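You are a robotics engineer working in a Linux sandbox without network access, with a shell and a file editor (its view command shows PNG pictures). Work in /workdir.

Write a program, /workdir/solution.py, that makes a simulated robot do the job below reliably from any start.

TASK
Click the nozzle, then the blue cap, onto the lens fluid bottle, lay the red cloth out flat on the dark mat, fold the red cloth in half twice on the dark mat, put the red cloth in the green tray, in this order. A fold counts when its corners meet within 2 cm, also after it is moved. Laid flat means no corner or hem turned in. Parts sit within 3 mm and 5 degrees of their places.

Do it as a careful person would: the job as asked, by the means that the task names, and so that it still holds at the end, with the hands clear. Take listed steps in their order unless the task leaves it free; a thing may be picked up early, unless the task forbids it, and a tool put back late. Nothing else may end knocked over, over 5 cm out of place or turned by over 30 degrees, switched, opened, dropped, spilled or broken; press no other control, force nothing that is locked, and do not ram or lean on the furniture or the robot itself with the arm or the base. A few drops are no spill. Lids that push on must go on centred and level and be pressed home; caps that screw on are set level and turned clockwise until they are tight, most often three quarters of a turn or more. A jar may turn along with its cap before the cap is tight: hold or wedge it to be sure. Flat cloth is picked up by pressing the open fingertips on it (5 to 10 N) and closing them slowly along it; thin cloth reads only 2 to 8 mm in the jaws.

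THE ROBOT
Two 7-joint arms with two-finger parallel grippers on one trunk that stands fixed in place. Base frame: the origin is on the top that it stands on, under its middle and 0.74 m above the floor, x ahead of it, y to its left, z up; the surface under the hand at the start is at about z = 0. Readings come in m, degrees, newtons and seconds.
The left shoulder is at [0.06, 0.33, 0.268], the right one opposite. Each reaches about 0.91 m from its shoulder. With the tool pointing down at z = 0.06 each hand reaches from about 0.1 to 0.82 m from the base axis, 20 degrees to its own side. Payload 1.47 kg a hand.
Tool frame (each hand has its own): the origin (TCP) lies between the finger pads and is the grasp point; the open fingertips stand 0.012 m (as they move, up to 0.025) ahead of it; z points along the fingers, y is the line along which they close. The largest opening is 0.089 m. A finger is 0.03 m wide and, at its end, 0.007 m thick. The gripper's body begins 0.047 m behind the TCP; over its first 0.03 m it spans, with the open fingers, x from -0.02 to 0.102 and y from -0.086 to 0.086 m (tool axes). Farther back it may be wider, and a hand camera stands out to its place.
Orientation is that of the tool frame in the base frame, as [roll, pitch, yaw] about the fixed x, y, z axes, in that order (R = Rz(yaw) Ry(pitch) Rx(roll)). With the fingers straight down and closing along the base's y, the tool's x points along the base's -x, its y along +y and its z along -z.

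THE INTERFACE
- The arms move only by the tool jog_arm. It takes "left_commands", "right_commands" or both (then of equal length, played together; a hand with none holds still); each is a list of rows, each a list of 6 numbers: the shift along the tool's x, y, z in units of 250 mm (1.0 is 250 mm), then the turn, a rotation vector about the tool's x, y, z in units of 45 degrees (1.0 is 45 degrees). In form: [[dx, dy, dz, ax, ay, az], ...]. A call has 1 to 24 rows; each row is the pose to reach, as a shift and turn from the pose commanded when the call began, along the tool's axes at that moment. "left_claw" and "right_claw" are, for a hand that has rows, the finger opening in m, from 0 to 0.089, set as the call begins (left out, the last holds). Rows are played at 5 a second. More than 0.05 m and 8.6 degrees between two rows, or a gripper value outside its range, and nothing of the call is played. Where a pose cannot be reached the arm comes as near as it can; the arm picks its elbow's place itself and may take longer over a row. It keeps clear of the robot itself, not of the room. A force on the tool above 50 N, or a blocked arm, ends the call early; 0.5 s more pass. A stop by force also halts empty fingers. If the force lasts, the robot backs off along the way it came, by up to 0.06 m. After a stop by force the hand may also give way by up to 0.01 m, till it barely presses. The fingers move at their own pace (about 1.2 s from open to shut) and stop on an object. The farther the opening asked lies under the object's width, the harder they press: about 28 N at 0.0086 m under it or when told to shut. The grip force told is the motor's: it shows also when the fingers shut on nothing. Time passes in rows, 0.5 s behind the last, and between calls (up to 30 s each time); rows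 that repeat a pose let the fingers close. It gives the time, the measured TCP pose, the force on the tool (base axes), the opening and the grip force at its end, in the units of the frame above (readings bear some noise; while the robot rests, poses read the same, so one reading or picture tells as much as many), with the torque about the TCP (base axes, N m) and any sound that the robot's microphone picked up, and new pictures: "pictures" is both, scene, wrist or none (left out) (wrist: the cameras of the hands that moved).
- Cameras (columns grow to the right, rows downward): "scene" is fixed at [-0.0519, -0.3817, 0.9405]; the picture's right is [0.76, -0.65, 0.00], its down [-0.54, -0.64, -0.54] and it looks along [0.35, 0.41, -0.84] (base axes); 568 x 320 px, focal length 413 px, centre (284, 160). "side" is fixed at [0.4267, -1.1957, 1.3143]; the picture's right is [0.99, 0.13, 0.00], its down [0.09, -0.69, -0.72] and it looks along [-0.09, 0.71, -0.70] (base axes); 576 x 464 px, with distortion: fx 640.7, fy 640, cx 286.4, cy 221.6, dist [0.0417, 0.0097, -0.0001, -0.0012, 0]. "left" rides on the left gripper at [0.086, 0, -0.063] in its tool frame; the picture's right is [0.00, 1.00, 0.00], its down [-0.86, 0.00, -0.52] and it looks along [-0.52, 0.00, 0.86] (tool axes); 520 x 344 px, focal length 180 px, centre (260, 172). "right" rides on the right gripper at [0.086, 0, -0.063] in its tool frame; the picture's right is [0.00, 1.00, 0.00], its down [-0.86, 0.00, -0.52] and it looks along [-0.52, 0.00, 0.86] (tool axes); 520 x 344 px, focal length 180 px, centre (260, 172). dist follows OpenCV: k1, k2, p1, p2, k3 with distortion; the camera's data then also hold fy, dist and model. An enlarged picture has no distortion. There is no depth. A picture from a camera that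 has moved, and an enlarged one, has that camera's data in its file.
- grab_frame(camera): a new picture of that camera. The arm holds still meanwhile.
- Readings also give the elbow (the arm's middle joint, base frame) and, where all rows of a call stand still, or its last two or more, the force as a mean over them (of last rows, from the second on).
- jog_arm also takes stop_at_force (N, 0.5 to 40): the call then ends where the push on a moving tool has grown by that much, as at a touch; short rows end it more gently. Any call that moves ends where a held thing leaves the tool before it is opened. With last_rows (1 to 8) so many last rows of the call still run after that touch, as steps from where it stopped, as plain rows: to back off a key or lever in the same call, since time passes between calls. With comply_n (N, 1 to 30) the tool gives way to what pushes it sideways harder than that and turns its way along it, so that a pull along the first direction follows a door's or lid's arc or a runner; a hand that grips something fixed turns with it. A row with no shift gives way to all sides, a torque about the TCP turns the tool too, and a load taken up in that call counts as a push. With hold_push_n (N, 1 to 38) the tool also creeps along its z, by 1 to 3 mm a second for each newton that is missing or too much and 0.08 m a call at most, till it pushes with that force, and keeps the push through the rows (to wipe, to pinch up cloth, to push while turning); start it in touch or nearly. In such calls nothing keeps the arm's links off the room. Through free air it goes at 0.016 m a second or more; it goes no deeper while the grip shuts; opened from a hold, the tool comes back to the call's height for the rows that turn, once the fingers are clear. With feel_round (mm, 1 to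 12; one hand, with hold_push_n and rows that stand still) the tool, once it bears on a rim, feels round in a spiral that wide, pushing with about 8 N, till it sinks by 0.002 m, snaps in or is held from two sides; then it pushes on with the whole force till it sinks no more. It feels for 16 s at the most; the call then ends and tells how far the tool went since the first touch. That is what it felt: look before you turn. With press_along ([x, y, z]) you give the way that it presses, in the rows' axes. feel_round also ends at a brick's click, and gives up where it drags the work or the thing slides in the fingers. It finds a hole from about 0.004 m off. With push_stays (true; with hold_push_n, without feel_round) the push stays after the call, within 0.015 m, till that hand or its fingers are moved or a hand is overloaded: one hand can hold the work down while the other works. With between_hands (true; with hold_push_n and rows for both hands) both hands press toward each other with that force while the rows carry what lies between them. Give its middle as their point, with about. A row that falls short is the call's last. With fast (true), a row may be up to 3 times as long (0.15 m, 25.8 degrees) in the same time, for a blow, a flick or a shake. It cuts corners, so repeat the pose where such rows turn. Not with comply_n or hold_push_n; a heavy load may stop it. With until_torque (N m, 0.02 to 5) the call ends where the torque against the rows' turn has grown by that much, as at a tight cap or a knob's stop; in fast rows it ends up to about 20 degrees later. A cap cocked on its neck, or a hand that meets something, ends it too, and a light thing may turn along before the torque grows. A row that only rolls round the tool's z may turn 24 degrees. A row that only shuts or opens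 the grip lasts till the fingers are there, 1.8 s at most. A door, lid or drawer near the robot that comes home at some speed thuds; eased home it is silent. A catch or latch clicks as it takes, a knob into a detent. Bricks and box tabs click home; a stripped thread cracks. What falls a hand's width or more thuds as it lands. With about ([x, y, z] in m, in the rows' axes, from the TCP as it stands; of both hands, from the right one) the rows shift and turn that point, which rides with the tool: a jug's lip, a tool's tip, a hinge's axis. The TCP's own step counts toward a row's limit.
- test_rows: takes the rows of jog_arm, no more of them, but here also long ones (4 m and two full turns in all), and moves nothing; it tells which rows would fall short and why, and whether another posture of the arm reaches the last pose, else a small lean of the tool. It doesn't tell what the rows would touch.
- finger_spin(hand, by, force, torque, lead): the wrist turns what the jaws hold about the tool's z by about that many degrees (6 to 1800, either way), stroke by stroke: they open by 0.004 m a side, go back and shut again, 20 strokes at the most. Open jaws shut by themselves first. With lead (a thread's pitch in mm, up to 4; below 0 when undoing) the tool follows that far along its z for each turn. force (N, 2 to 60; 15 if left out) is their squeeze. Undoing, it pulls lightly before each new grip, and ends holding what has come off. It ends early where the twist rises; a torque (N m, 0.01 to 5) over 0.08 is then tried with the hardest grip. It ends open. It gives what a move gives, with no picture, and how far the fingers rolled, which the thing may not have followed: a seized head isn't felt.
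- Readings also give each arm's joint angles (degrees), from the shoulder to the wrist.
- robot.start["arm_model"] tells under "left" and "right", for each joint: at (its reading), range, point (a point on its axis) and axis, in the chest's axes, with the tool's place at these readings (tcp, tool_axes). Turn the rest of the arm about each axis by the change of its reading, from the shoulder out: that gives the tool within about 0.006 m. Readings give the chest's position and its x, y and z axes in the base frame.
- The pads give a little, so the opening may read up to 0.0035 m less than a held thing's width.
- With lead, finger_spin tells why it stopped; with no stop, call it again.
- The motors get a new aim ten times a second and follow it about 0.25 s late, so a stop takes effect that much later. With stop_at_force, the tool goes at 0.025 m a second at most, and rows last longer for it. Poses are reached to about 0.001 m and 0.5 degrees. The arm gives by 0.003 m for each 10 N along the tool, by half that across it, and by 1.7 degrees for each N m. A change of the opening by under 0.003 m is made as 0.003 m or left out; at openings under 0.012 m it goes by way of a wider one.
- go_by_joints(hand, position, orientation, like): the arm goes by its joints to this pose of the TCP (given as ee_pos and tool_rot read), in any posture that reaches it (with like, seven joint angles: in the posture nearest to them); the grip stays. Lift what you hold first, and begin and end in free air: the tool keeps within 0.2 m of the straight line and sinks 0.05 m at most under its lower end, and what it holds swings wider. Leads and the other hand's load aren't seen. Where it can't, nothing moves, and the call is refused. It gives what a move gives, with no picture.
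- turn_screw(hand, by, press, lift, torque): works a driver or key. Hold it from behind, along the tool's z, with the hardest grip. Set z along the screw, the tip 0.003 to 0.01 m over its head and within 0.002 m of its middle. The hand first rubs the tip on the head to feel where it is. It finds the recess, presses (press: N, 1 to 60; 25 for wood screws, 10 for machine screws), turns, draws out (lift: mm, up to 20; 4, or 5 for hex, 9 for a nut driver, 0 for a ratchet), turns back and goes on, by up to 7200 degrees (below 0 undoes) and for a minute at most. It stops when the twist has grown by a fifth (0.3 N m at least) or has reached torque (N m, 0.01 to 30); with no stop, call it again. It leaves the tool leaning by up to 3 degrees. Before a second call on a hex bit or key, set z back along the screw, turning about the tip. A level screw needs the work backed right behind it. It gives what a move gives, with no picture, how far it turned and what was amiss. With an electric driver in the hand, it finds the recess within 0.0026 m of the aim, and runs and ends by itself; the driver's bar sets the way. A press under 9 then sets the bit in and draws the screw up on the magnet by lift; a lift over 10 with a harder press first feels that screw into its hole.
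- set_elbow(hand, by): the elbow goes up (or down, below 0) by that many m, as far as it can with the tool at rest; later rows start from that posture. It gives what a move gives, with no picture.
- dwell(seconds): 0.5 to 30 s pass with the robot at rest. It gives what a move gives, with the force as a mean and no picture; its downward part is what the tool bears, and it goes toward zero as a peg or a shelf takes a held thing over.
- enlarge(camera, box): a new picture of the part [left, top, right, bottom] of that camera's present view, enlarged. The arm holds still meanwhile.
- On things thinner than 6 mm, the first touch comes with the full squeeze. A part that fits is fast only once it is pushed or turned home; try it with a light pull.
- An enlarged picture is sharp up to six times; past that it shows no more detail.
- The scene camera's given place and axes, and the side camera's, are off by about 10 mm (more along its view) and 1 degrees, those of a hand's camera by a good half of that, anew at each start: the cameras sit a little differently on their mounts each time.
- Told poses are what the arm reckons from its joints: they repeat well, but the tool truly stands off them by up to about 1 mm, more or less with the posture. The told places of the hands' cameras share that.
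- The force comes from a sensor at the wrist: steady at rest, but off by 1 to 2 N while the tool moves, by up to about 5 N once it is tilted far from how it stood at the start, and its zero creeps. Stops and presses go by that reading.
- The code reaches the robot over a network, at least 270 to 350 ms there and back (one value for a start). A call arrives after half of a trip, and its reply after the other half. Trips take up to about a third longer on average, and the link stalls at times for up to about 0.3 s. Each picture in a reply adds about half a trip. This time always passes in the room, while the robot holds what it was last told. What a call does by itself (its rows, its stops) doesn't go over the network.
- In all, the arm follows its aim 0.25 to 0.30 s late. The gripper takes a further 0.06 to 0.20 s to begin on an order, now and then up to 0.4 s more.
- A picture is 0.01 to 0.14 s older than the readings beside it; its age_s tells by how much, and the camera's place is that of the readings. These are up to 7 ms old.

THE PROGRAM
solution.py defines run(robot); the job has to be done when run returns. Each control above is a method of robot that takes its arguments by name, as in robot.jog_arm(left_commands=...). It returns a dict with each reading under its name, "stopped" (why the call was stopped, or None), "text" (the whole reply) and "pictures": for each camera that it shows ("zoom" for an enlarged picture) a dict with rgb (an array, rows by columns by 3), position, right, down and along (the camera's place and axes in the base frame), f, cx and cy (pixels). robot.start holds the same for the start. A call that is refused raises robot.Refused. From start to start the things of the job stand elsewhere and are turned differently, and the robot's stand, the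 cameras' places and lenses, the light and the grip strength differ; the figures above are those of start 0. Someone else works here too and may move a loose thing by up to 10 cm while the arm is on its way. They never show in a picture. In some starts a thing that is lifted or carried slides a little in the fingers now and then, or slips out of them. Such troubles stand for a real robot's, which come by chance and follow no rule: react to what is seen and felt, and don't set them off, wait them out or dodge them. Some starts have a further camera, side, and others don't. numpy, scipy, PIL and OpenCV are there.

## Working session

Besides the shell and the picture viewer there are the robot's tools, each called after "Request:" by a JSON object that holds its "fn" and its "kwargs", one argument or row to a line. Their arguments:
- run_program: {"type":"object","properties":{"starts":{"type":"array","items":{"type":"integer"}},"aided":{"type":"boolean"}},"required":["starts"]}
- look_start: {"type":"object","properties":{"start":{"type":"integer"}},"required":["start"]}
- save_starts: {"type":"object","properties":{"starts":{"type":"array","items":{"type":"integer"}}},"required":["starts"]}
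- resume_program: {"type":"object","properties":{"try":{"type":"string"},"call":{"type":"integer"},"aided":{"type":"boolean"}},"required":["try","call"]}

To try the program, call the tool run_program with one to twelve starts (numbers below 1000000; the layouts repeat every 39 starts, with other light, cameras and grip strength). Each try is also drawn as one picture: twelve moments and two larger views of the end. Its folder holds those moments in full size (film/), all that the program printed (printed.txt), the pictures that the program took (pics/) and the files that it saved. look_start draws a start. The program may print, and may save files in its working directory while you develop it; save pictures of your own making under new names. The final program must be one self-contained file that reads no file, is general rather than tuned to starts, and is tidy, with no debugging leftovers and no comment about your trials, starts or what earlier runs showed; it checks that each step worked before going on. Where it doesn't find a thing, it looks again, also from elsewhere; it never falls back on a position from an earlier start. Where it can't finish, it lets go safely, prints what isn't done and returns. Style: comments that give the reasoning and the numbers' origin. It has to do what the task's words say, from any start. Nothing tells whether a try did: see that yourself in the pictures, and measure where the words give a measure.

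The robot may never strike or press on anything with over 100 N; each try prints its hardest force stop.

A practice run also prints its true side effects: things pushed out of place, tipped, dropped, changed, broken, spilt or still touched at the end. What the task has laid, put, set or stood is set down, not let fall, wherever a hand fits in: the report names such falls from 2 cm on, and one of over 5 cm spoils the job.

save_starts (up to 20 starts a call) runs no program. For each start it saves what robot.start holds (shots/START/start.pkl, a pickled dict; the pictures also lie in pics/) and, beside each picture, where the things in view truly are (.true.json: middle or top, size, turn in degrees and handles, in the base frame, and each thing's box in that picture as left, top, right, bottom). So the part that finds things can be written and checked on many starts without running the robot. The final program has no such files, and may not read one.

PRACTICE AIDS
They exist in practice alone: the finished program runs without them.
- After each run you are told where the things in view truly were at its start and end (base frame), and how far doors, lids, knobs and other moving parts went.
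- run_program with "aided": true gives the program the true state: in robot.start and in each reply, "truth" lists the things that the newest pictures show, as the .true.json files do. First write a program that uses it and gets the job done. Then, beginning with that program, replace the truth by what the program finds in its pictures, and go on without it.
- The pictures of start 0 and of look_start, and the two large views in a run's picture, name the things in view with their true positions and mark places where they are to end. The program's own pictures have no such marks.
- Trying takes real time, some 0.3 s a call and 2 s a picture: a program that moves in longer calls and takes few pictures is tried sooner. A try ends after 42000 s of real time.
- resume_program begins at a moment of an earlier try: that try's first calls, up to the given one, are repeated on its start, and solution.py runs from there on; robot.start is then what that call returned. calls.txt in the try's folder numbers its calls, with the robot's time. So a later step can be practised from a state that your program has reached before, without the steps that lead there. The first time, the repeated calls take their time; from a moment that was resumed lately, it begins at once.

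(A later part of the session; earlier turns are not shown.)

```bash
cd /workdir && cat dev/cloth.py
```

```text
# The cloth bends in lengths of about 15 mm. Fingers set this far apart raise a sharp ridge even when
# they stand 7 mm off; from 50 mm a piece may wedge flat across the jaws, and at 34 mm none rises.
RIDGE = 0.043


def midpoint(poses):
    return np.mean([pose.xy for pose in poses.values()], axis=0)


def bearing(poses):
    """Azimuth of the line from the right hand to the left; for one hand, that of the ridge in its jaws."""
    if len(poses) == 1:
        return 45 + wrap(next(iter(poses.values())).yaw - 45, 180)
    return azimuth(poses["left"].xy - poses["right"].xy)


def width(poses):
    return dist(poses["left"].xy, poses["right"].xy)


def carried(poses, middle, z, turn=0.0, wider=0.0):
    """Two hands moved as one body: turned about their middle, which goes to a new place."""
    spin = np.array([heading(turn), left_of(heading(turn))]).T
    offsets = {hand: spin @ (pose.xy - midpoint(poses)) for hand, pose in poses.items()}
    return {hand: Pose(middle + offsets[hand] + unit(offsets[hand]) * wider / 2, z, pose.yaw + turn, spin @ pose.lean)
            for hand, pose in poses.items()}


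def tipped(pose, lean, height):
    """The hand leant further about its fingertips, which go to this height."""
    leant = pose.but(lean=pose.lean + lean)
    p = np.array([*(pose.p + FINGERTIP * pose.R[:, 2])[:2], height]) - FINGERTIP * leant.R[:, 2]
    return leant.but(xy=p, z=p[2])


def upright(poses):
    """The hands stood up straight over their fingertips."""
    return {hand: pose.but(xy=pose.xy + FINGERTIP * pose.R[:2, 2], lean=(0, 0)) for hand, pose in poses.items()}


def swung(grips, middle, height, turn=0.0, tilt=0.0, slope=0.0):
    """Hands that took hold of a ridge on the table, moved as one body by the middle of their fingertips.

    The ridge slopes down toward its right end, tilts back about its level line and turns about the vertical.
    """
    line, pivot = bearing(grips), np.append(midpoint(upright(grips)), 0)
    R = Rotation.from_euler("z", line + turn, degrees=True) * Rotation.from_euler("zyx", [-line, -slope, tilt], degrees=True)
    return {hand: Pose.from_matrix(np.append(middle, height) + R.apply(pose.p - pivot), R.as_matrix() @ pose.R, pose.yaw + turn)
            for hand, pose in grips.items()}


def eased(poses):
    """The poses, leant as far as the arms need to reach them and to keep clear of each other."""
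    poses = {hand: within_reach(hand, pose) for hand, pose in poses.items()}
    if len(poses) < 2:
        return poses
    # It is the wrist of the arm that is stretched out the more that can keep back.
    hand = "right" if arm_radius("right", poses["right"].xy) > arm_radius("left", poses["left"].xy) - 0.15 else "left"
    pose, other = poses[hand], body(OTHER[hand], poses[OTHER[hand]])
    way = heading(arm_azimuth(hand, pose.xy) + (25 if hand == "right" else -10))
    for lean in range(0, 25, 3):
        leant = tipped(pose, way * lean, pose.z + FINGERTIP * pose.R[2, 2])
        if gap(other, body(hand, leant)) > (0.008 if hand == "right" else 0.025):
            break
    return {**poses, hand: leant}


def above(poses):
    """Where hands come to their grips and leave them: high over them, and close hands 6 cm farther apart."""
    if len(poses) == 2:
        return eased(carried(poses, midpoint(poses), CLEAR, wider=np.clip(0.27 - width(poses), 0, 0.06)))
    return {hand: within_reach(hand, pose.but(z=CLEAR)) for hand, pose in poses.items()}


def by_hand(steps):
    """A list of steps, each with a pose for every hand at work, as a list of poses for each hand."""
    steps = [eased(step) for step in steps]
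    return {hand: [step[hand] for step in steps] for hand in steps[0]}


def strain(poses):
    """A small cost for leaning and for wrists far from the middle of their range, in m of room."""
    return sum(np.linalg.norm(pose.lean) / 5000 + abs(pose.yaw - arm_azimuth(hand, pose.xy)) / 100000
               for hand, pose in poses.items())


class ClothWork:
    """What all work on the cloth needs: seeing it, pinching it and letting it go."""

    def __init__(self, bench):
        self.bench, self.room = bench, bench.room
        self.trail = []

    def view(self, tag=""):
        """The cloth's shape, from above and enlarged."""
        bench, mat = self.bench, self.room.mat
        around = self.room.things["cloth"]
        for turn in (20, -25, 70, 0):
            hand = "right" if around[1] < mat.middle[1] - 0.24 else "left"
            yaw = arm_azimuth(hand, around) + (turn if hand == "left" else -turn)
            picture = bench.look(hand, around, 0.42, yaw)
            shape = find_cloth(picture, mat, around, 0.4, 0.002)
            if shape is None:
                around = mat.middle if hand == "right" else mat.middle - (0.1, 0.45)
                continue
            around = self.room.things["cloth"] = shape.middle
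            if shape.whole:
                break
        if shape is None:
            raise Failed("the red cloth is nowhere in sight")
        picture = bench.close_up(hand, picture, at_height(shape.line, 0.002))
        shape = find_cloth(picture, mat, shape.middle, 0.26) or shape
        label(self, shape, picture, hand, tag)  #DEV
        return shape

    def hover(self, poses):
        """Bring the hands over their grips, first the one with the freer way; a hand with none waits aside."""
        bench, over = self.bench, above(poses)

        def room(hand):
            return gap(body(hand, over[hand]), body(OTHER[hand], bench.aim[OTHER[hand]]))

        for hand in HANDS:
            if hand not in poses or (len(poses) == 2 and max(map(room, HANDS)) < 0.08):
                bench.park(hand)
        if not all(bench.go(hand, over[hand]) for hand in sorted(over, key=room, reverse=True)):
            raise Setback("a hand could not get over the cloth")

    def set_on(self, poses, opening, thickness=0.012):
        """Set the fingertips, opened so far, on the cloth."""
        low = {hand: pose.but(z=0.05) for hand, pose in poses.items()}
        self.bench.move(low, claw=opening, rest=1)
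        if self.shortfall(low) > 0.008:
            self.withdraw(poses)
            raise Setback("a hand could not get down to the cloth")
        for hand, pose in poses.items():
            self.bench.touch(hand, pose, thickness)
        self.trail = [{hand: self.bench.aim[hand].but(z=0.05) for hand in HANDS}]

    def shortfall(self, poses):
        return max(dist(self.bench.aim[hand].p, pose.p) for hand, pose in poses.items())

    def carry(self, steps, **options):
        """Take the held cloth through these steps. If the arms can't, it goes back the way it came and is let go."""
        self.bench.move(by_hand(steps), **options)
        off = [self.shortfall(eased(step)) for step in steps]
        if off[-1] < 0.012:
            self.trail += steps
            return
        back = [{hand: step[hand] for hand in steps[0]} for step in self.trail + steps[:int(np.argmin(off))]][::-1]
        self.bench.move(by_hand(back), speed=0.12)
        self.unpinch(list(steps[0]))
        raise Setback("the arms could not go all the way with the cloth")

    def nip(self, poses, opening, push, rows):
        """Set the open fingertips on the cloth, press for so many rows, and shut them; returns the hands that hold it."""
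        self.set_on(poses, opening)
        if rows:
            self.bench.stay(poses, rows, hold_push_n=push)
        self.bench.stay(poses, 2, hold_push_n=push, claw=0.0055)
        return self.shut(poses)

    def pinch(self, poses, layered=False):
        """Pinch up the cloth under each hand; returns the hands that hold it.

        A hand that gets nothing tries once more: wider, firmer and a little farther in. Where the
        cloth lies in layers, a hand tries until it has the top one alone; a firm push favours that.
        """
        held = self.nip(poses, 0.045, 6, 0)
        empty = {hand: pose.but(xy=pose.xy + 0.007 * unit(self.room.things["cloth"] - pose.xy))
                 for hand, pose in poses.items() if hand not in held}
        if empty:
            self.nip(empty, 0.06, 9, 2)
        for _ in range(4 * layered):
            thick = {hand: pose for hand, pose in poses.items()
                     if not 0.0006 < self.bench.opening(hand) < 1.12 * self.room.ridge}
            if thick:
                self.let_out(thick, opening=0.049)
                self.nip(thick, 0.045, 12, 3)
        return self.holding(poses)

    def draw_in(self, poses, push, steps=3, start=RIDGE, stop=0.0055):
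        """Close the fingers in steps along the cloth, under a push that has built up before."""
        for opening in np.linspace(start, stop, steps + 1)[1:]:
            self.bench.move({hand: pose.but(z=self.bench.aim[hand].z) for hand, pose in poses.items()},
                            rest=1, hold_push_n=push, claw=opening)

    def shut(self, hands):
        self.bench.stay(hands, claw=0.0)
        self.bench.shift(hands, up=0.02, speed=0.1, rest=1)
        LOG("PINCH", [(h, self.bench.opening(h), self.bench.reading[h + "_grasp_force"]) for h in hands])  #DEV
        return self.holding(hands)

    def holding(self, hands):
        # One layer of cloth reads about 1 mm in the jaws.
        return [hand for hand in hands if self.bench.opening(hand) > 0.0006]

    def let_out(self, hands, way=(0.0, 0.0), opening=0.055):
        """Open under a light push, the rear finger standing still: that draws the ridge out flat again."""
        bench, goals = self.bench, {}
        bench.move({hand: bench.aim[hand].but(z=FINGERTIP + 0.005) for hand in hands}, speed=0.1)
        bench.stay(hands, 2, hold_push_n=5)
        for hand in hands:
            pose = bench.aim[hand]
            jaws = heading(pose.yaw + 90)
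            goals[hand] = pose.but(xy=pose.xy + jaws * 0.45 * opening * np.clip(1.6 * jaws @ way, -1, 1))
        bench.move(goals, speed=0.03, rest=2, claw=opening, hold_push_n=5)

    def unpinch(self, hands, way=(0.0, 0.0)):
        self.let_out(hands, way)
        self.withdraw(hands)

    def withdraw(self, hands):
        self.bench.shift(hands, up=0.04, speed=0.1)
        self.bench.move(above({hand: self.bench.aim[hand] for hand in hands}), claw=OPEN)

    def grip_room(self, poses):
        """The least room that the hands have at these grips and on their way down; a hand with none waits aside."""
        waiting = self.bench.parking
        room = self.room.margin({**waiting, **poses})
        return min(room, self.room.margin({**waiting, **above(poses)}) + 0.005) if room > -0.01 else room

    def path_room(self, steps):
        """The least room that the hands, and the cloth that hangs between them, have along a path."""
        room = []
        for step in steps:
            line = np.linspace(step["left"].xy, step["right"].xy, 12)
            near = np.linalg.norm(line - self.room.things["bottle"], axis=1).min()
            room += [self.room.margin(eased(step)), near - 0.05 if step["left"].z < 0.35 else 1]
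        return min(room)
```

```bash
cd /workdir && cat dev/flatten.py
```

```text
PATIENCE = 3000     # seconds of the robot's time after which no new attempt on the cloth is begun


def grips_at(shape, tip, toward):
    """Places to pinch a tip, each with the azimuth of the ridge that the jaws will raise; the best first."""
    arms = sorted(tip.arms, key=lambda arm: -arm @ toward)
    if tip.square or (shape.layered and 72 < tip.angle < 108):
        # A square corner is taken just inside one hem, best with the ridge along the line that will be
        # pulled taut; a tab stays under the outer finger, which later draws the ridge out again.
        grips = [(tip.xy + along * (0.013 + tip.turned_in) + across * 0.031, azimuth(-along))
                 for along, across in (arms, arms[::-1])]
        grips = [grip for grip in grips if shape.depth(grip[0]) > 0.007]
        if grips:
            return grips
    # Otherwise go in toward the bulk of the cloth nearby: a crease made close to a corner stays as a dog-ear.
    cloth = shape.plan.place(np.argwhere(shape.mask)[::5, ::-1])
    inward = unit(cloth[np.linalg.norm(cloth - tip.xy, axis=1) < 0.06].mean(axis=0) - tip.xy)
    if tip.angle > 140:
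        return [(tip.xy + inward * 0.031, azimuth(inward) + 90 + turn) for turn in (0, 30, -30)]
    return [(tip.xy + inward * 0.045, azimuth(-inward) + turn) for turn in (0, 35, -35)]


def pair_worth(shape, a, b):
    """How well two tips promise to open the cloth. Best are the two ends of one hem."""
    length, worth = dist(a.xy, b.xy), 0.0
    for tip, other in ((a, b), (b, a)):
        aside = np.degrees(np.arccos(np.clip(max(arm @ unit(other.xy - tip.xy) for arm in tip.arms), -1, 1)))
        worth += tip.chance * np.interp(aside, (12, 35), (2.0, 1.0))
    # Tips farther apart than a hem is long would fold the cloth to a triangle.
    return worth + np.interp(length, (0.15, 0.27, 0.305, 0.33), (0.0, 1.0, 1.0, -0.5 if shape.area < 0.4 * SIDE ** 2 else -2.5))


def hem_pairs(shape, corner):
    """(worth, corner, point) for points part of the way along a corner's two hems.

    Hung from such a pair, the cloth lets the corner's other hem fall straight, which brings out the next corner.
    """
    for way, length in itertools.product((1, -1), (0.17, 0.2, 0.145)):
        along = shape.follow(corner, way)
        beyond = along[np.linalg.norm(shape.line[along] - corner.xy, axis=1) > length]
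        if len(beyond):
            point = Tip(shape, beyond[0])
            point.angle, point.chance = 180, 0.0
            point.k = "h"  #DEV
            # Of a heap, hardly any other tip is what it seems.
            yield 2 * corner.chance + 8 * min(shape.straight_run(corner, way), 0.15) - 3 * abs(length - 0.17) \
                + (0.7 if shape.area < 0.4 * SIDE ** 2 else -0.4), corner, point


def tip_pairs(shape):
    """(worth, tip, tip) for all ways to take up a cloth that isn't open yet."""
    pairs = [(pair_worth(shape, a, b), a, b) for a, b in itertools.combinations(shape.tips, 2)]
    return pairs + [pair for tip in shape.tips if tip.chance > 0.4 for pair in hem_pairs(shape, tip)]


def side_pairs(shape, avoid):
    """(worth, corner, corner) for the four sides of an open cloth. The side toward `avoid` had better hang free."""
    tips = [shape.corner_tip(k) for k in range(4)]
    return [(5 + a.chance + b.chance - (a.turned_in > 0) - (b.turned_in > 0) - unit(a.xy + b.xy - 2 * shape.middle) @ avoid, a, b)
            for a, b in zip(tips, np.roll(tips, -1))]


class Flattener(ClothWork):
    """Lays the cloth out flat on the mat."""

    def __init__(self, bench):
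        super().__init__(bench)
        self.random = np.random.default_rng(0)
        self.begin()
        # The flat cloth is to lie as far right as tray and bottle allow, for the right arm's reach.
        mat = self.room.mat
        for y in np.arange(max(mat.middle[1] - 0.06, 0.10), mat.middle[1] + 0.08, 0.01):
            sheet = Rectangle((0.41, y), 0, (SIDE + 0.08, SIDE))
            hem = np.linspace(*sheet.corners()[2:], 9)
            if self.room.tray.outside(hem).min() > 0.04 and sheet.outside(self.room.things["bottle"]) > 0.07:
                break
        self.place = sheet.middle

    def begin(self):
        self.areas, self.missed = [], []        # the areas that led to a hang, and where a pinch came up empty
        self.chanciness = 0.0                   # grows with every hang, so that no choice is repeated for ever
        self.rehung = 0                         # how often the open cloth has been hung anew with this face up
        self.forget_lie()

    def forget_lie(self):
        """Drop what is known about the way the cloth lies now."""
        self.last_held, self.held_side, self.turned = [], np.zeros(2), False
        self.swept, self.swept_ears, self.pulls = [], [], 0

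    def lay_flat(self, loose):
        """Spread the cloth by its best corners until it lies open, then sweep out what is left.

        After a fold that failed, `loose` tells where the cloth's own corners lie.
        """
        self.begin()
        for count in itertools.count():
            if self.bench.reading["time"] > PATIENCE:
                raise Failed("the cloth would not lie flat")
            shape = self.view(tag="flat")
            try:
                if count == 0 and loose and shape.area < 0.6 * SIDE ** 2:
                    self.unfold(shape, loose)
                elif not self.lies_open(shape):
                    self.open_up(shape)
                elif not self.touch_up(shape, 0.0001 * np.clip(count - 12, 0, 20)):
                    return shape
            except Setback as setback:
                print("Trying again:", setback)

    def lies_open(self, shape):
        # Turned over, the cloth has the strip that was held lying on its top, and is that much shorter.
        area, side = (0.64, 0.18) if self.turned else (0.78, 0.21)
        return shape.area > area * SIDE ** 2 and shape.sides.min() > side and shape.missing.max() < 0.06

    def unfold(self, shape, loose):
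        """Lift a strip by the top layer at its two loose corners, or a packet at its one."""
        shape.layered = True
        for tip in shape.tips:
            tip.chance = np.exp(-min(dist(tip.xy, xy) for xy in loose) / 0.06)
        self.hang_anew(shape, tip_pairs(shape) if len(loose) == 2 else [])

    def open_up(self, shape):
        """Hang a cloth that lies in folds from its most promising tips."""
        area = shape.area / SIDE ** 2
        stuck = any(area < before + 0.03 for before in self.areas[-1:])
        self.areas.append(area)
        self.rehung = 0
        if area < 0.6 and len(self.areas) > 3 and max(self.areas[-3:]) < max(self.areas[:-3]) + 0.03:
            # Three times in vain: the hands keep taking several layers at once. Hung from one layer, the others drop.
            shape.layered, self.areas = True, []
            return self.hang_anew(shape, [])
        # The same two tips again would only bring the same result.
        self.hang_anew(shape, [(worth - 2.0 * (stuck and self.was_held(a.xy) and self.was_held(b.xy)), a, b)
                               for worth, a, b in tip_pairs(shape)])

    def was_held(self, xy):
        return any(dist(xy, held) < 0.07 for held in self.last_held)

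    def touch_up(self, shape, slack):
        """Do the one thing that the open cloth needs most. False if it lies flat already.

        Creases add up with handling and shorten the cloth, so its measures may fall short by some slack.
        """
        on_mat = self.room.mat.outside(shape.line).max() < 0 < self.room.tray.outside(shape.line).min() - 0.005
        faults, turn_over = self.faults(shape, 0.02), False
        LOG("FAULTS", [(round(1000 * f[0]), f[1], f[2]) for f in faults if f[0] > 0.008], "angles", shape.angles.round(), "on mat", on_mat, "rehung", self.rehung)  #DEV
        # A large flap falls open when the cloth hangs; a small one has set, and is swept open if it lies on top.
        if on_mat and (self.turned or self.rehung or max(self.faults(shape, 0.16))[0] < 0.028):
            if self.sweep_ear(shape):
                return True
            if not self.turned and not shape.ears.any():
                if self.sweep_worst(shape, faults):
                    return True
                # Creases shorten a lane a little, but a turned hem costs 15 mm and 5 % of the area.
                if max(faults)[0] < 0.015 + slack:
                    self.pulls += 1
                    if self.pulls <= 3 and self.square_up(shape):
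                        return True
                    if shape.diagonals.min() > DIAGONAL - 0.01 - slack and shape.hems.min() > SIDE - 0.01 - slack \
                            and shape.area > (SIDE - 0.0007 - slack) ** 2:
                        return False
            # What has hung free and been swept, and is still there, is folded under: it has to come to the top.
            has_set = any(not self.was_held(corner) for corner in shape.corners[shape.ears & (shape.angles > 119)])
            turn_over = not self.turned and (has_set or self.rehung >= 2 and (shape.ears.any() or max(faults)[0] > 0.012))
        self.rehung, self.areas = 0 if turn_over else self.rehung + 1, []
        self.hang_anew(shape, side_pairs(shape, self.held_side * (3.0 if self.turned else 0.4)), turn_over)
        return True

    def hang_anew(self, shape, pairs, turn_over=False):
        """Spread the cloth by two tips, or if no two can be had, fetch it by one."""
        for poses, path, way in itertools.islice(self.plan_spread(shape, pairs, turn_over), 4):
            if self.feasible(poses, path):
                return self.spread(poses, path, way, shape.layered, turn_over)
        self.fetch(shape)

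    def feasible(self, poses, path):
        """Bring the hands over their grips, and ask the robot whether it could go on from there."""
        try:
            self.hover(poses)
        except Setback:
            return False
        return self.bench.can_go({hand: [poses[hand]] + steps for hand, steps in by_hand(path).items()})

    def fetch(self, shape):
        """Lift the cloth by one tip, so that it unfolds by its weight, and draw it out on the mat."""
        options = []
        for tip in shape.tips:
            worth = tip.chance + 0.2 * self.random.random()
            for xy, ridge in grips_at(shape, tip, tip.arms[0])[:2]:
                for hand in HANDS:
                    for yaw in (ridge, ridge + 180):
                        pose = astride(hand, xy, yaw)
                        # In the end the cloth trails behind the hand as it lay, with the same face up.
                        last = pose.yaw + wrap(azimuth(-self.DRAW[hand]) - azimuth(tip.inward))
                        twist = abs(last - arm_azimuth(hand, self.place))
                        if self.grip_room({hand: pose}) > 0:
                            cost = np.linalg.norm(pose.lean) / 30 + max(twist - 100, 0) / 200 + arm_radius(hand, xy)
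                            options.append((worth - cost - 30 * strain({hand: pose}), hand, pose, last))
        if not options:
            raise Failed("the cloth shows no tip to take it by")
        _, hand, pose, last = max(options, key=lambda option: option[0])
        mark(self, [pose.xy], "fetch " + hand[0]); LOG("FETCH", hand)  #DEV
        self.hover({hand: pose})
        if self.pinch({hand: pose}, shape.layered):
            self.forget_lie()
            self.draw_out(hand, last)
        else:
            self.withdraw([hand])

    DRAW = {"left": heading(80), "right": heading(-80)}     # each hand draws toward its own side

    def draw_out(self, hand, yaw):
        """Carry the cloth, hanging from one hand, to the other side of the mat and draw it back across."""
        bench, way = self.bench, self.DRAW[hand]
        held = bench.aim[hand].but(lean=(0, 0))
        yaw = np.clip(yaw, *(arm_azimuth(hand, self.place) + np.array([-125, 125])))
        middle = self.room.mat.middle
        ends = [Pose(self.place + way * 0.15 + (-0.05, 0.03 + aside), 0.03, yaw) for aside in np.arange(0, 0.08, 0.01)]
        end = max(ends, key=lambda end: min(self.room.margin({hand: within_reach(hand, end.but(xy=end.xy + way * 0.02))}), 0.008)).xy
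        start = end - way * 0.335
        start[1] = np.clip(start[1], middle[1] - 0.13, bench.parking["left"].xy[1] - 0.22)
        # Hanging by a corner the cloth is 0.41 m long; from 0.54 m it clears the bottle.
        high = [held.but(z=0.25), held.but(z=0.54), Pose((held.xy + start) / 2, 0.54, (held.yaw + yaw) / 2),
                Pose(start, 0.48, yaw)]
        self.carry([{hand: pose} for pose in high], rest=5)
        low = [Pose(start + way * 0.01, 0.40, yaw)] + [Pose(end + way * run, z, yaw) for run, z in ((-0.025, 0.07), (0.005, 0.045), (0, 0.03))]
        self.carry([{hand: pose} for pose in low], speed=0.15)
        self.unpinch([hand], way)
        self.room.things["cloth"] = self.place

    def plan_spread(self, shape, offers, turn_over):
        """Grips on pairs of tips that the two hands can take, with the way to carry them; the most promising first."""
        pairs = []
        for worth, a, b in offers:
            missed = sum(min(dist(xy, a.xy), dist(xy, b.xy)) < 0.05 for xy in self.missed)
            # The arms are cramped where they draw the cloth toward the robot.
            cramped = shape.area > 0.5 * SIDE ** 2 and unit(2 * shape.middle - a.xy - b.xy)[0] > 0.4 and not turn_over
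            if dist(a.xy, b.xy) > 0.12 and worth > 0:
                pairs.append((worth + self.chanciness * self.random.random() - missed - 0.7 * cramped, a, b))
        self.chanciness = min(self.chanciness + 0.1, 0.5)
        for _, a, b in sorted(pairs, key=lambda pair: -pair[0])[:12]:
            ways = [*self.ways_to_hang(shape, a, b, turn_over), *self.ways_to_hang(shape, b, a, turn_over)]
            if ways:
                LOG("PAIR", a.k, b.k, round(dist(a.xy, b.xy), 2), "worth %.2f" % _, "over", turn_over)  #DEV
                yield max(ways, key=lambda option: option[0])[1:]

    def stances(self, shape, hand, tip, toward):
        """(cost, pose) for the ways in which a hand can stand on a tip."""
        for rank, (xy, ridge) in enumerate(grips_at(shape, tip, toward)):
            for flip, lean in itertools.product((0, 180), (0, 12)):
                # Hands that stand close have to lean away from each other.
                pose = astride(hand, xy, ridge + flip, heading(ridge) * lean * np.sign(heading(ridge) @ toward))
                if self.grip_room({hand: pose}) > 0.002:
                    yield rank / 200 + flip / 90000 + np.linalg.norm(pose.lean) / 1500, pose

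    def ways_to_hang(self, shape, left, right, turn_over):
        """Workable ways (score, grips, path, direction of the lay) for these tips in these hands."""
        line = unit(left.xy - right.xy)
        if abs(wrap(90 - azimuth(line))) > 115:
            return
        stances = itertools.product(self.stances(shape, "left", left, -line), self.stances(shape, "right", right, line))
        grips = ((a + b, dict(zip(HANDS, poses))) for (a, b), poses in
                 sorted((tuple(zip(*pair)) for pair in stances), key=lambda pair: sum(pair[0])))
        for cost, poses in itertools.islice((grip for grip in grips if self.grip_room(grip[1]) > 0.002), 6):
            # Drawn on the way that it already trails, the cloth keeps the same face up.
            middle, turn = midpoint(poses), wrap(90 - bearing(poses))
            way = 1 if ((middle - shape.middle) @ heading(-turn) > -0.02) != turn_over else -1
            hang = np.array([0.225 if way > 0 else self.room.mat.middle[0] + 0.18, self.place[1]])
            # Off the mat the cloth goes up first, to pass over the bottle.
            shares = np.linspace(0, 1, 7) ** (1 if self.room.mat.outside(shape.middle) < 0 else 2.2)
            slack = np.clip(width(poses) - 0.2, 0, 0.02)
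            path = [carried(upright(poses), middle + (hang - middle) * t, z, turn * t, -slack)
                    for t, z in zip(shares, (0.14, 0.25, 0.36, 0.38, 0.38, 0.38, 0.38))]
            # Near the end of its range a wrist stops turning along, and the cloth twists instead.
            twist = 0.0
            for step, share in zip(path, shares):
                for hand, limits in (("left", (-150, 140)), ("right", (-105, 190))):
                    free, middle_yaw = step[hand].yaw, arm_azimuth(hand, step[hand].xy)
                    yaw = free + (np.clip(free, *limits) - free) * min(1, 3 * share)
                    step[hand].yaw = np.clip(yaw, middle_yaw - 163, middle_yaw + 163)
                    twist = max(twist, abs(step[hand].yaw - free))
            steps = [poses] + [eased(step) for step in path]
            halfway = [{hand: a[hand].toward(b[hand], 0.5) for hand in HANDS} for a, b in zip(steps, steps[1:])]
            room = min(self.path_room(path), *(self.room.margin(step) + 0.005 for step in halfway))
            if room > 0.002:
                room = min(room, 0.01) + min(self.path_room(self.lay_path(path[-1], way, self.place[1])[-1:]), 0) / 2
                yield room + way / 300 - (abs(turn) + 10 * twist) / 30000 - cost, poses, path, way

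    @staticmethod
    def lay_path(poses, way, y):
        """Steps that draw the hanging cloth down; the last is where the hands end after letting go.

        Its lower hem hangs 0.275 m under the hands and first skims the mat, which uncurls it. Drawing
        it 0.035 m farther than it is long pulls it straight. The hands land moving a little
        backward, so that the tab beyond the jaws is not tucked under.
        """
        steps = ((0.0, 0.285), (0.08, 0.258), (0.16, 0.2), (0.225, 0.12), (0.285, 0.045), (0.282, 0.03), (0.305, 0.03))
        return [carried(upright(poses), np.array([midpoint(poses)[0] + way * run, y]), z) for run, z in steps]

    def pull_taut(self):
        """Part the hands until the cloth between them pulls with 2 N, then ease off."""
        bench = self.bench
        poses = dict(bench.aim)
        middle, z = midpoint(poses), poses["left"].z
        # Grips on opposite corners are 0.35 m apart; a pull along that line would skew the weave.
        bench.move(carried(poses, middle, z, wider=0.34 - width(poses)), speed=0.025, stop_at_force=2)
        return carried(poses, middle, z, wider=width(bench.aim) - 0.005 - width(poses))

    def spread(self, poses, path, way, layered, turn_over):
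        """Hang the cloth from two tips, pull them apart and draw it down flat across the mat."""
        bench = self.bench
        mark(self, [p.xy for p in poses.values()], "way %d" % way); LOG("WAY", way)  #DEV
        held = self.pinch(poses, layered)
        self.missed = [] if len(held) == 2 else self.missed + [poses[hand].xy for hand in HANDS if hand not in held]
        if len(held) < 2:
            return self.unpinch(HANDS)
        self.forget_lie()
        self.carry(path)
        taut = self.pull_taut()
        held = self.holding(HANDS)
        LOG("TAUT %.3f" % width(taut), held)  #DEV
        if len(held) < 2:
            for hand in HANDS:
                if hand not in held:
                    bench.park(hand)
            for hand in held:
                self.draw_out(hand, bench.aim[hand].yaw)
            return
        bench.move(taut, rest=5)
        lays = [self.lay_path(taut, way, self.place[1] + aside) for aside in np.arange(0, 0.09, 0.01)]
        lay = max(lays, key=lambda lay: min(self.path_room(lay[3:]), 0.008))
        # The arms cut corners, so they rest before they turn back.
        self.carry(lay[:-2], speed=0.15, rest=1)
        self.carry(lay[-2:-1], speed=0.06)
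        self.last_held, self.held_side, self.turned = [pose.xy for pose in lay[-1].values()], np.array([way, 0.0]), turn_over
        self.unpinch(HANDS, self.held_side)
        self.room.things["cloth"] = midpoint(lay[-1]) - self.held_side * 0.13

    @staticmethod
    def faults(shape, inset):
        """(shortfall, side, share) for the lanes along the middle and so far inside both hems, toward each side."""
        return [(SIDE - np.ptp(shape.span(*shape.lane(side, share))), side, share)
                for side in range(4) for share in (inset, 0.5, 1 - inset)]

    def sweep_ear(self, shape):
        """Sweep once along a hem and out over a dog-ear. True if anything was done."""
        for k in np.flatnonzero(shape.ears):
            corner = shape.corners[k]
            under_strip = self.turned and (corner - shape.middle) @ self.held_side > 0
            if under_strip or any(dist(corner, xy) < 0.06 for xy in self.swept_ears):
                continue
            self.swept_ears.append(corner)
            # The hands work best side by side.
            lanes = sorted((shape.lane(k, 0.06), shape.lane(k - 1, 0.94)), key=lambda lane: abs(lane[1][0] - lane[0][0]))
            if self.sweep_lane(shape, *lanes[0], 1.5 * shape.missing[k]):
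                return True
        return False

    def sweep_worst(self, shape, faults):
        """Sweep along the lane that falls shortest, unless that has proved of no use. True if anything was done."""
        options, swept = [], self.swept
        for shortfall, side, share in faults:
            start, end = shape.lane(side, share)
            # The fault lies at the end where the outline falls back, or else where the shading is uneven.
            cut = dist(start, end) - shape.span(start, end)[1]
            start, end = shape.lane(side, np.clip(share, 0.06, 0.94))
            way = unit(end - start)
            rough = shape.roughness(end - way * 0.08, end - way * 0.006)
            in_vain = [was for xy, along, was in swept if was < shortfall + 0.004
                       and dist(xy, end) < 0.06 and (along @ way > 0.7 or shortfall > 0.014)]
            if shortfall > 0.008 and not in_vain and sum(was < shortfall + 0.004 for _, _, was in swept[-2:]) < 2:
                options.append((shortfall + 2 * cut + rough / 50 + 0.004 * way @ self.held_side, shortfall, start, end))
        for _, shortfall, start, end in sorted(options, key=lambda option: -option[0]) if len(swept) < 6 else []:
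            if self.sweep_lane(shape, start, end, shortfall):
                swept.append((end, unit(end - start), shortfall))
                return True
        return False

    def sweep_lane(self, shape, start, end, shortfall):
        """Sweep out a lane's far end, with both hands or else with one. False if there is no room for either."""
        way, length = unit(end - start), dist(start, end)
        # The finger starts behind the free edge of anything that is folded back, as far as the
        # 0.125 m between the hands allow, and runs out past the hem.
        pin = np.clip(length - 0.2, 0.022, 0.045)
        begin = max(length - shortfall - 0.035, pin + 0.125)
        return self.sweep(*(start + way * run for run in (pin, begin, min(SIDE + 0.012, length + 0.07))), shape.middle) \
            or self.smooth(end - way * (min(shortfall, 0.03) + 0.025), way)

    def smooth(self, start, way):
        """Press the shut fingers on the cloth and open them: the rear one holds it, the front one sweeps."""
        bench, opening, options = self.bench, 0.069, []
        for hand, turn in itertools.product(HANDS, (90, -90)):
            first = astride(hand, start, azimuth(way) + turn)
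            last = first.but(xy=first.xy + way * opening / 2)
            room = min(self.grip_room({hand: first}), self.grip_room({hand: last}))
            options.append((min(room, 0.015) - strain({hand: first}) - (room < 0), room, hand, first, last))
        _, room, hand, first, last = max(options, key=lambda option: option[0])
        LOG("SMOOTH room %.3f" % room, hand, start, way)  #DEV
        if room < 0:
            return False
        mark(self, [start, start + way * opening], "smooth")  #DEV
        self.hover({hand: first})
        self.set_on({hand: first}, 0.012)
        bench.stay([hand], 2, hold_push_n=5)
        # The fingertips draw back as they part; in steps, the push keeps up with that.
        for share in (0.4, 0.7, 1.0):
            bench.move({hand: first.toward(last, share).but(z=bench.aim[hand].z)},
                       speed=0.035, rest=1, hold_push_n=5, claw=share * opening)
        self.withdraw([hand])
        return True

    def sweep(self, pin, start, end, middle):
        """Hold the cloth down with one hand and slide the other's fingertips over it. False if they can't."""
        bench, way, options = self.bench, unit(end - start), []
        inward = left_of(way) * np.sign(left_of(way) @ (middle - pin))
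        # The arms don't cross.
        hands = [hand for hand, side in zip(HANDS, (1, -1)) if side * (end - pin)[1] > -0.08]
        for hand, (inset, back) in itertools.product(hands, ((0.0, 0), (0.0, 14), (0.03, 14))):
            # The hand that holds may lean back toward its shoulder, out of the other arm's way.
            held = heading(arm_azimuth(OTHER[hand], pin)) * back
            for lean, side, turn in np.ndindex(3, 2, 4):
                poses = {hand: by_fingertips(hand, start, azimuth(way) + 90 + 180 * side, way * 12 * lean),
                         OTHER[hand]: by_fingertips(OTHER[hand], pin + inward * inset, azimuth(way) + 90 * turn, held)}
                last = within_reach(hand, poses[hand].but(xy=poses[hand].xy + end - start))
                room = min(self.grip_room(poses), self.grip_room({**poses, hand: last}))
                options.append((min(room, 0.015) - strain(poses) - inset / 3 - (room < 0), room, hand, poses, last))
        _, room, hand, poses, last = max(options, key=lambda option: option[0])
        LOG("SWEEP room %.3f" % room, hand, start, end)  #DEV
        if room < 0:
            return False
        mark(self, [start, end], "sweep")  #DEV
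        self.hover(poses)
        self.set_on(poses, 0.012)
        bench.stay([OTHER[hand]], 3, hold_push_n=8)
        bench.stay([hand], 2, hold_push_n=3)
        bench.move({hand: last.but(z=bench.aim[hand].z)}, speed=0.04, rest=1, hold_push_n=3)
        # A finger that drags much harder than it presses has caught in a wrinkle, and would lift the cloth.
        if -bench.force(hand)[:2] @ way > 5:
            LOG("SNAG", bench.force(hand))  #DEV
            bench.shift([hand], -way * 0.015, 0.003, speed=0.05)
            bench.stay(HANDS, 2, claw=0.025)
        self.withdraw(HANDS)
        return True

    def square_up(self, shape):
        """Pull the shorter diagonal out: a woven cloth keeps a skew, which would part the folded corners."""
        diagonals = shape.diagonals
        LOG("SKEW", diagonals)  #DEV
        if np.ptp(diagonals) < 0.007 and diagonals.min() > DIAGONAL - 0.008:
            return False
        ends = shape.corners[int(np.argmin(diagonals))::2]
        for a, b in (ends, ends[::-1]):
            way = unit(b - a)
            if self.sweep(a + way * 0.04, b - way * 0.04, b + way * (np.ptp(diagonals) / 2 + 0.006 - 0.04), shape.middle):
                return True
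        return False
```

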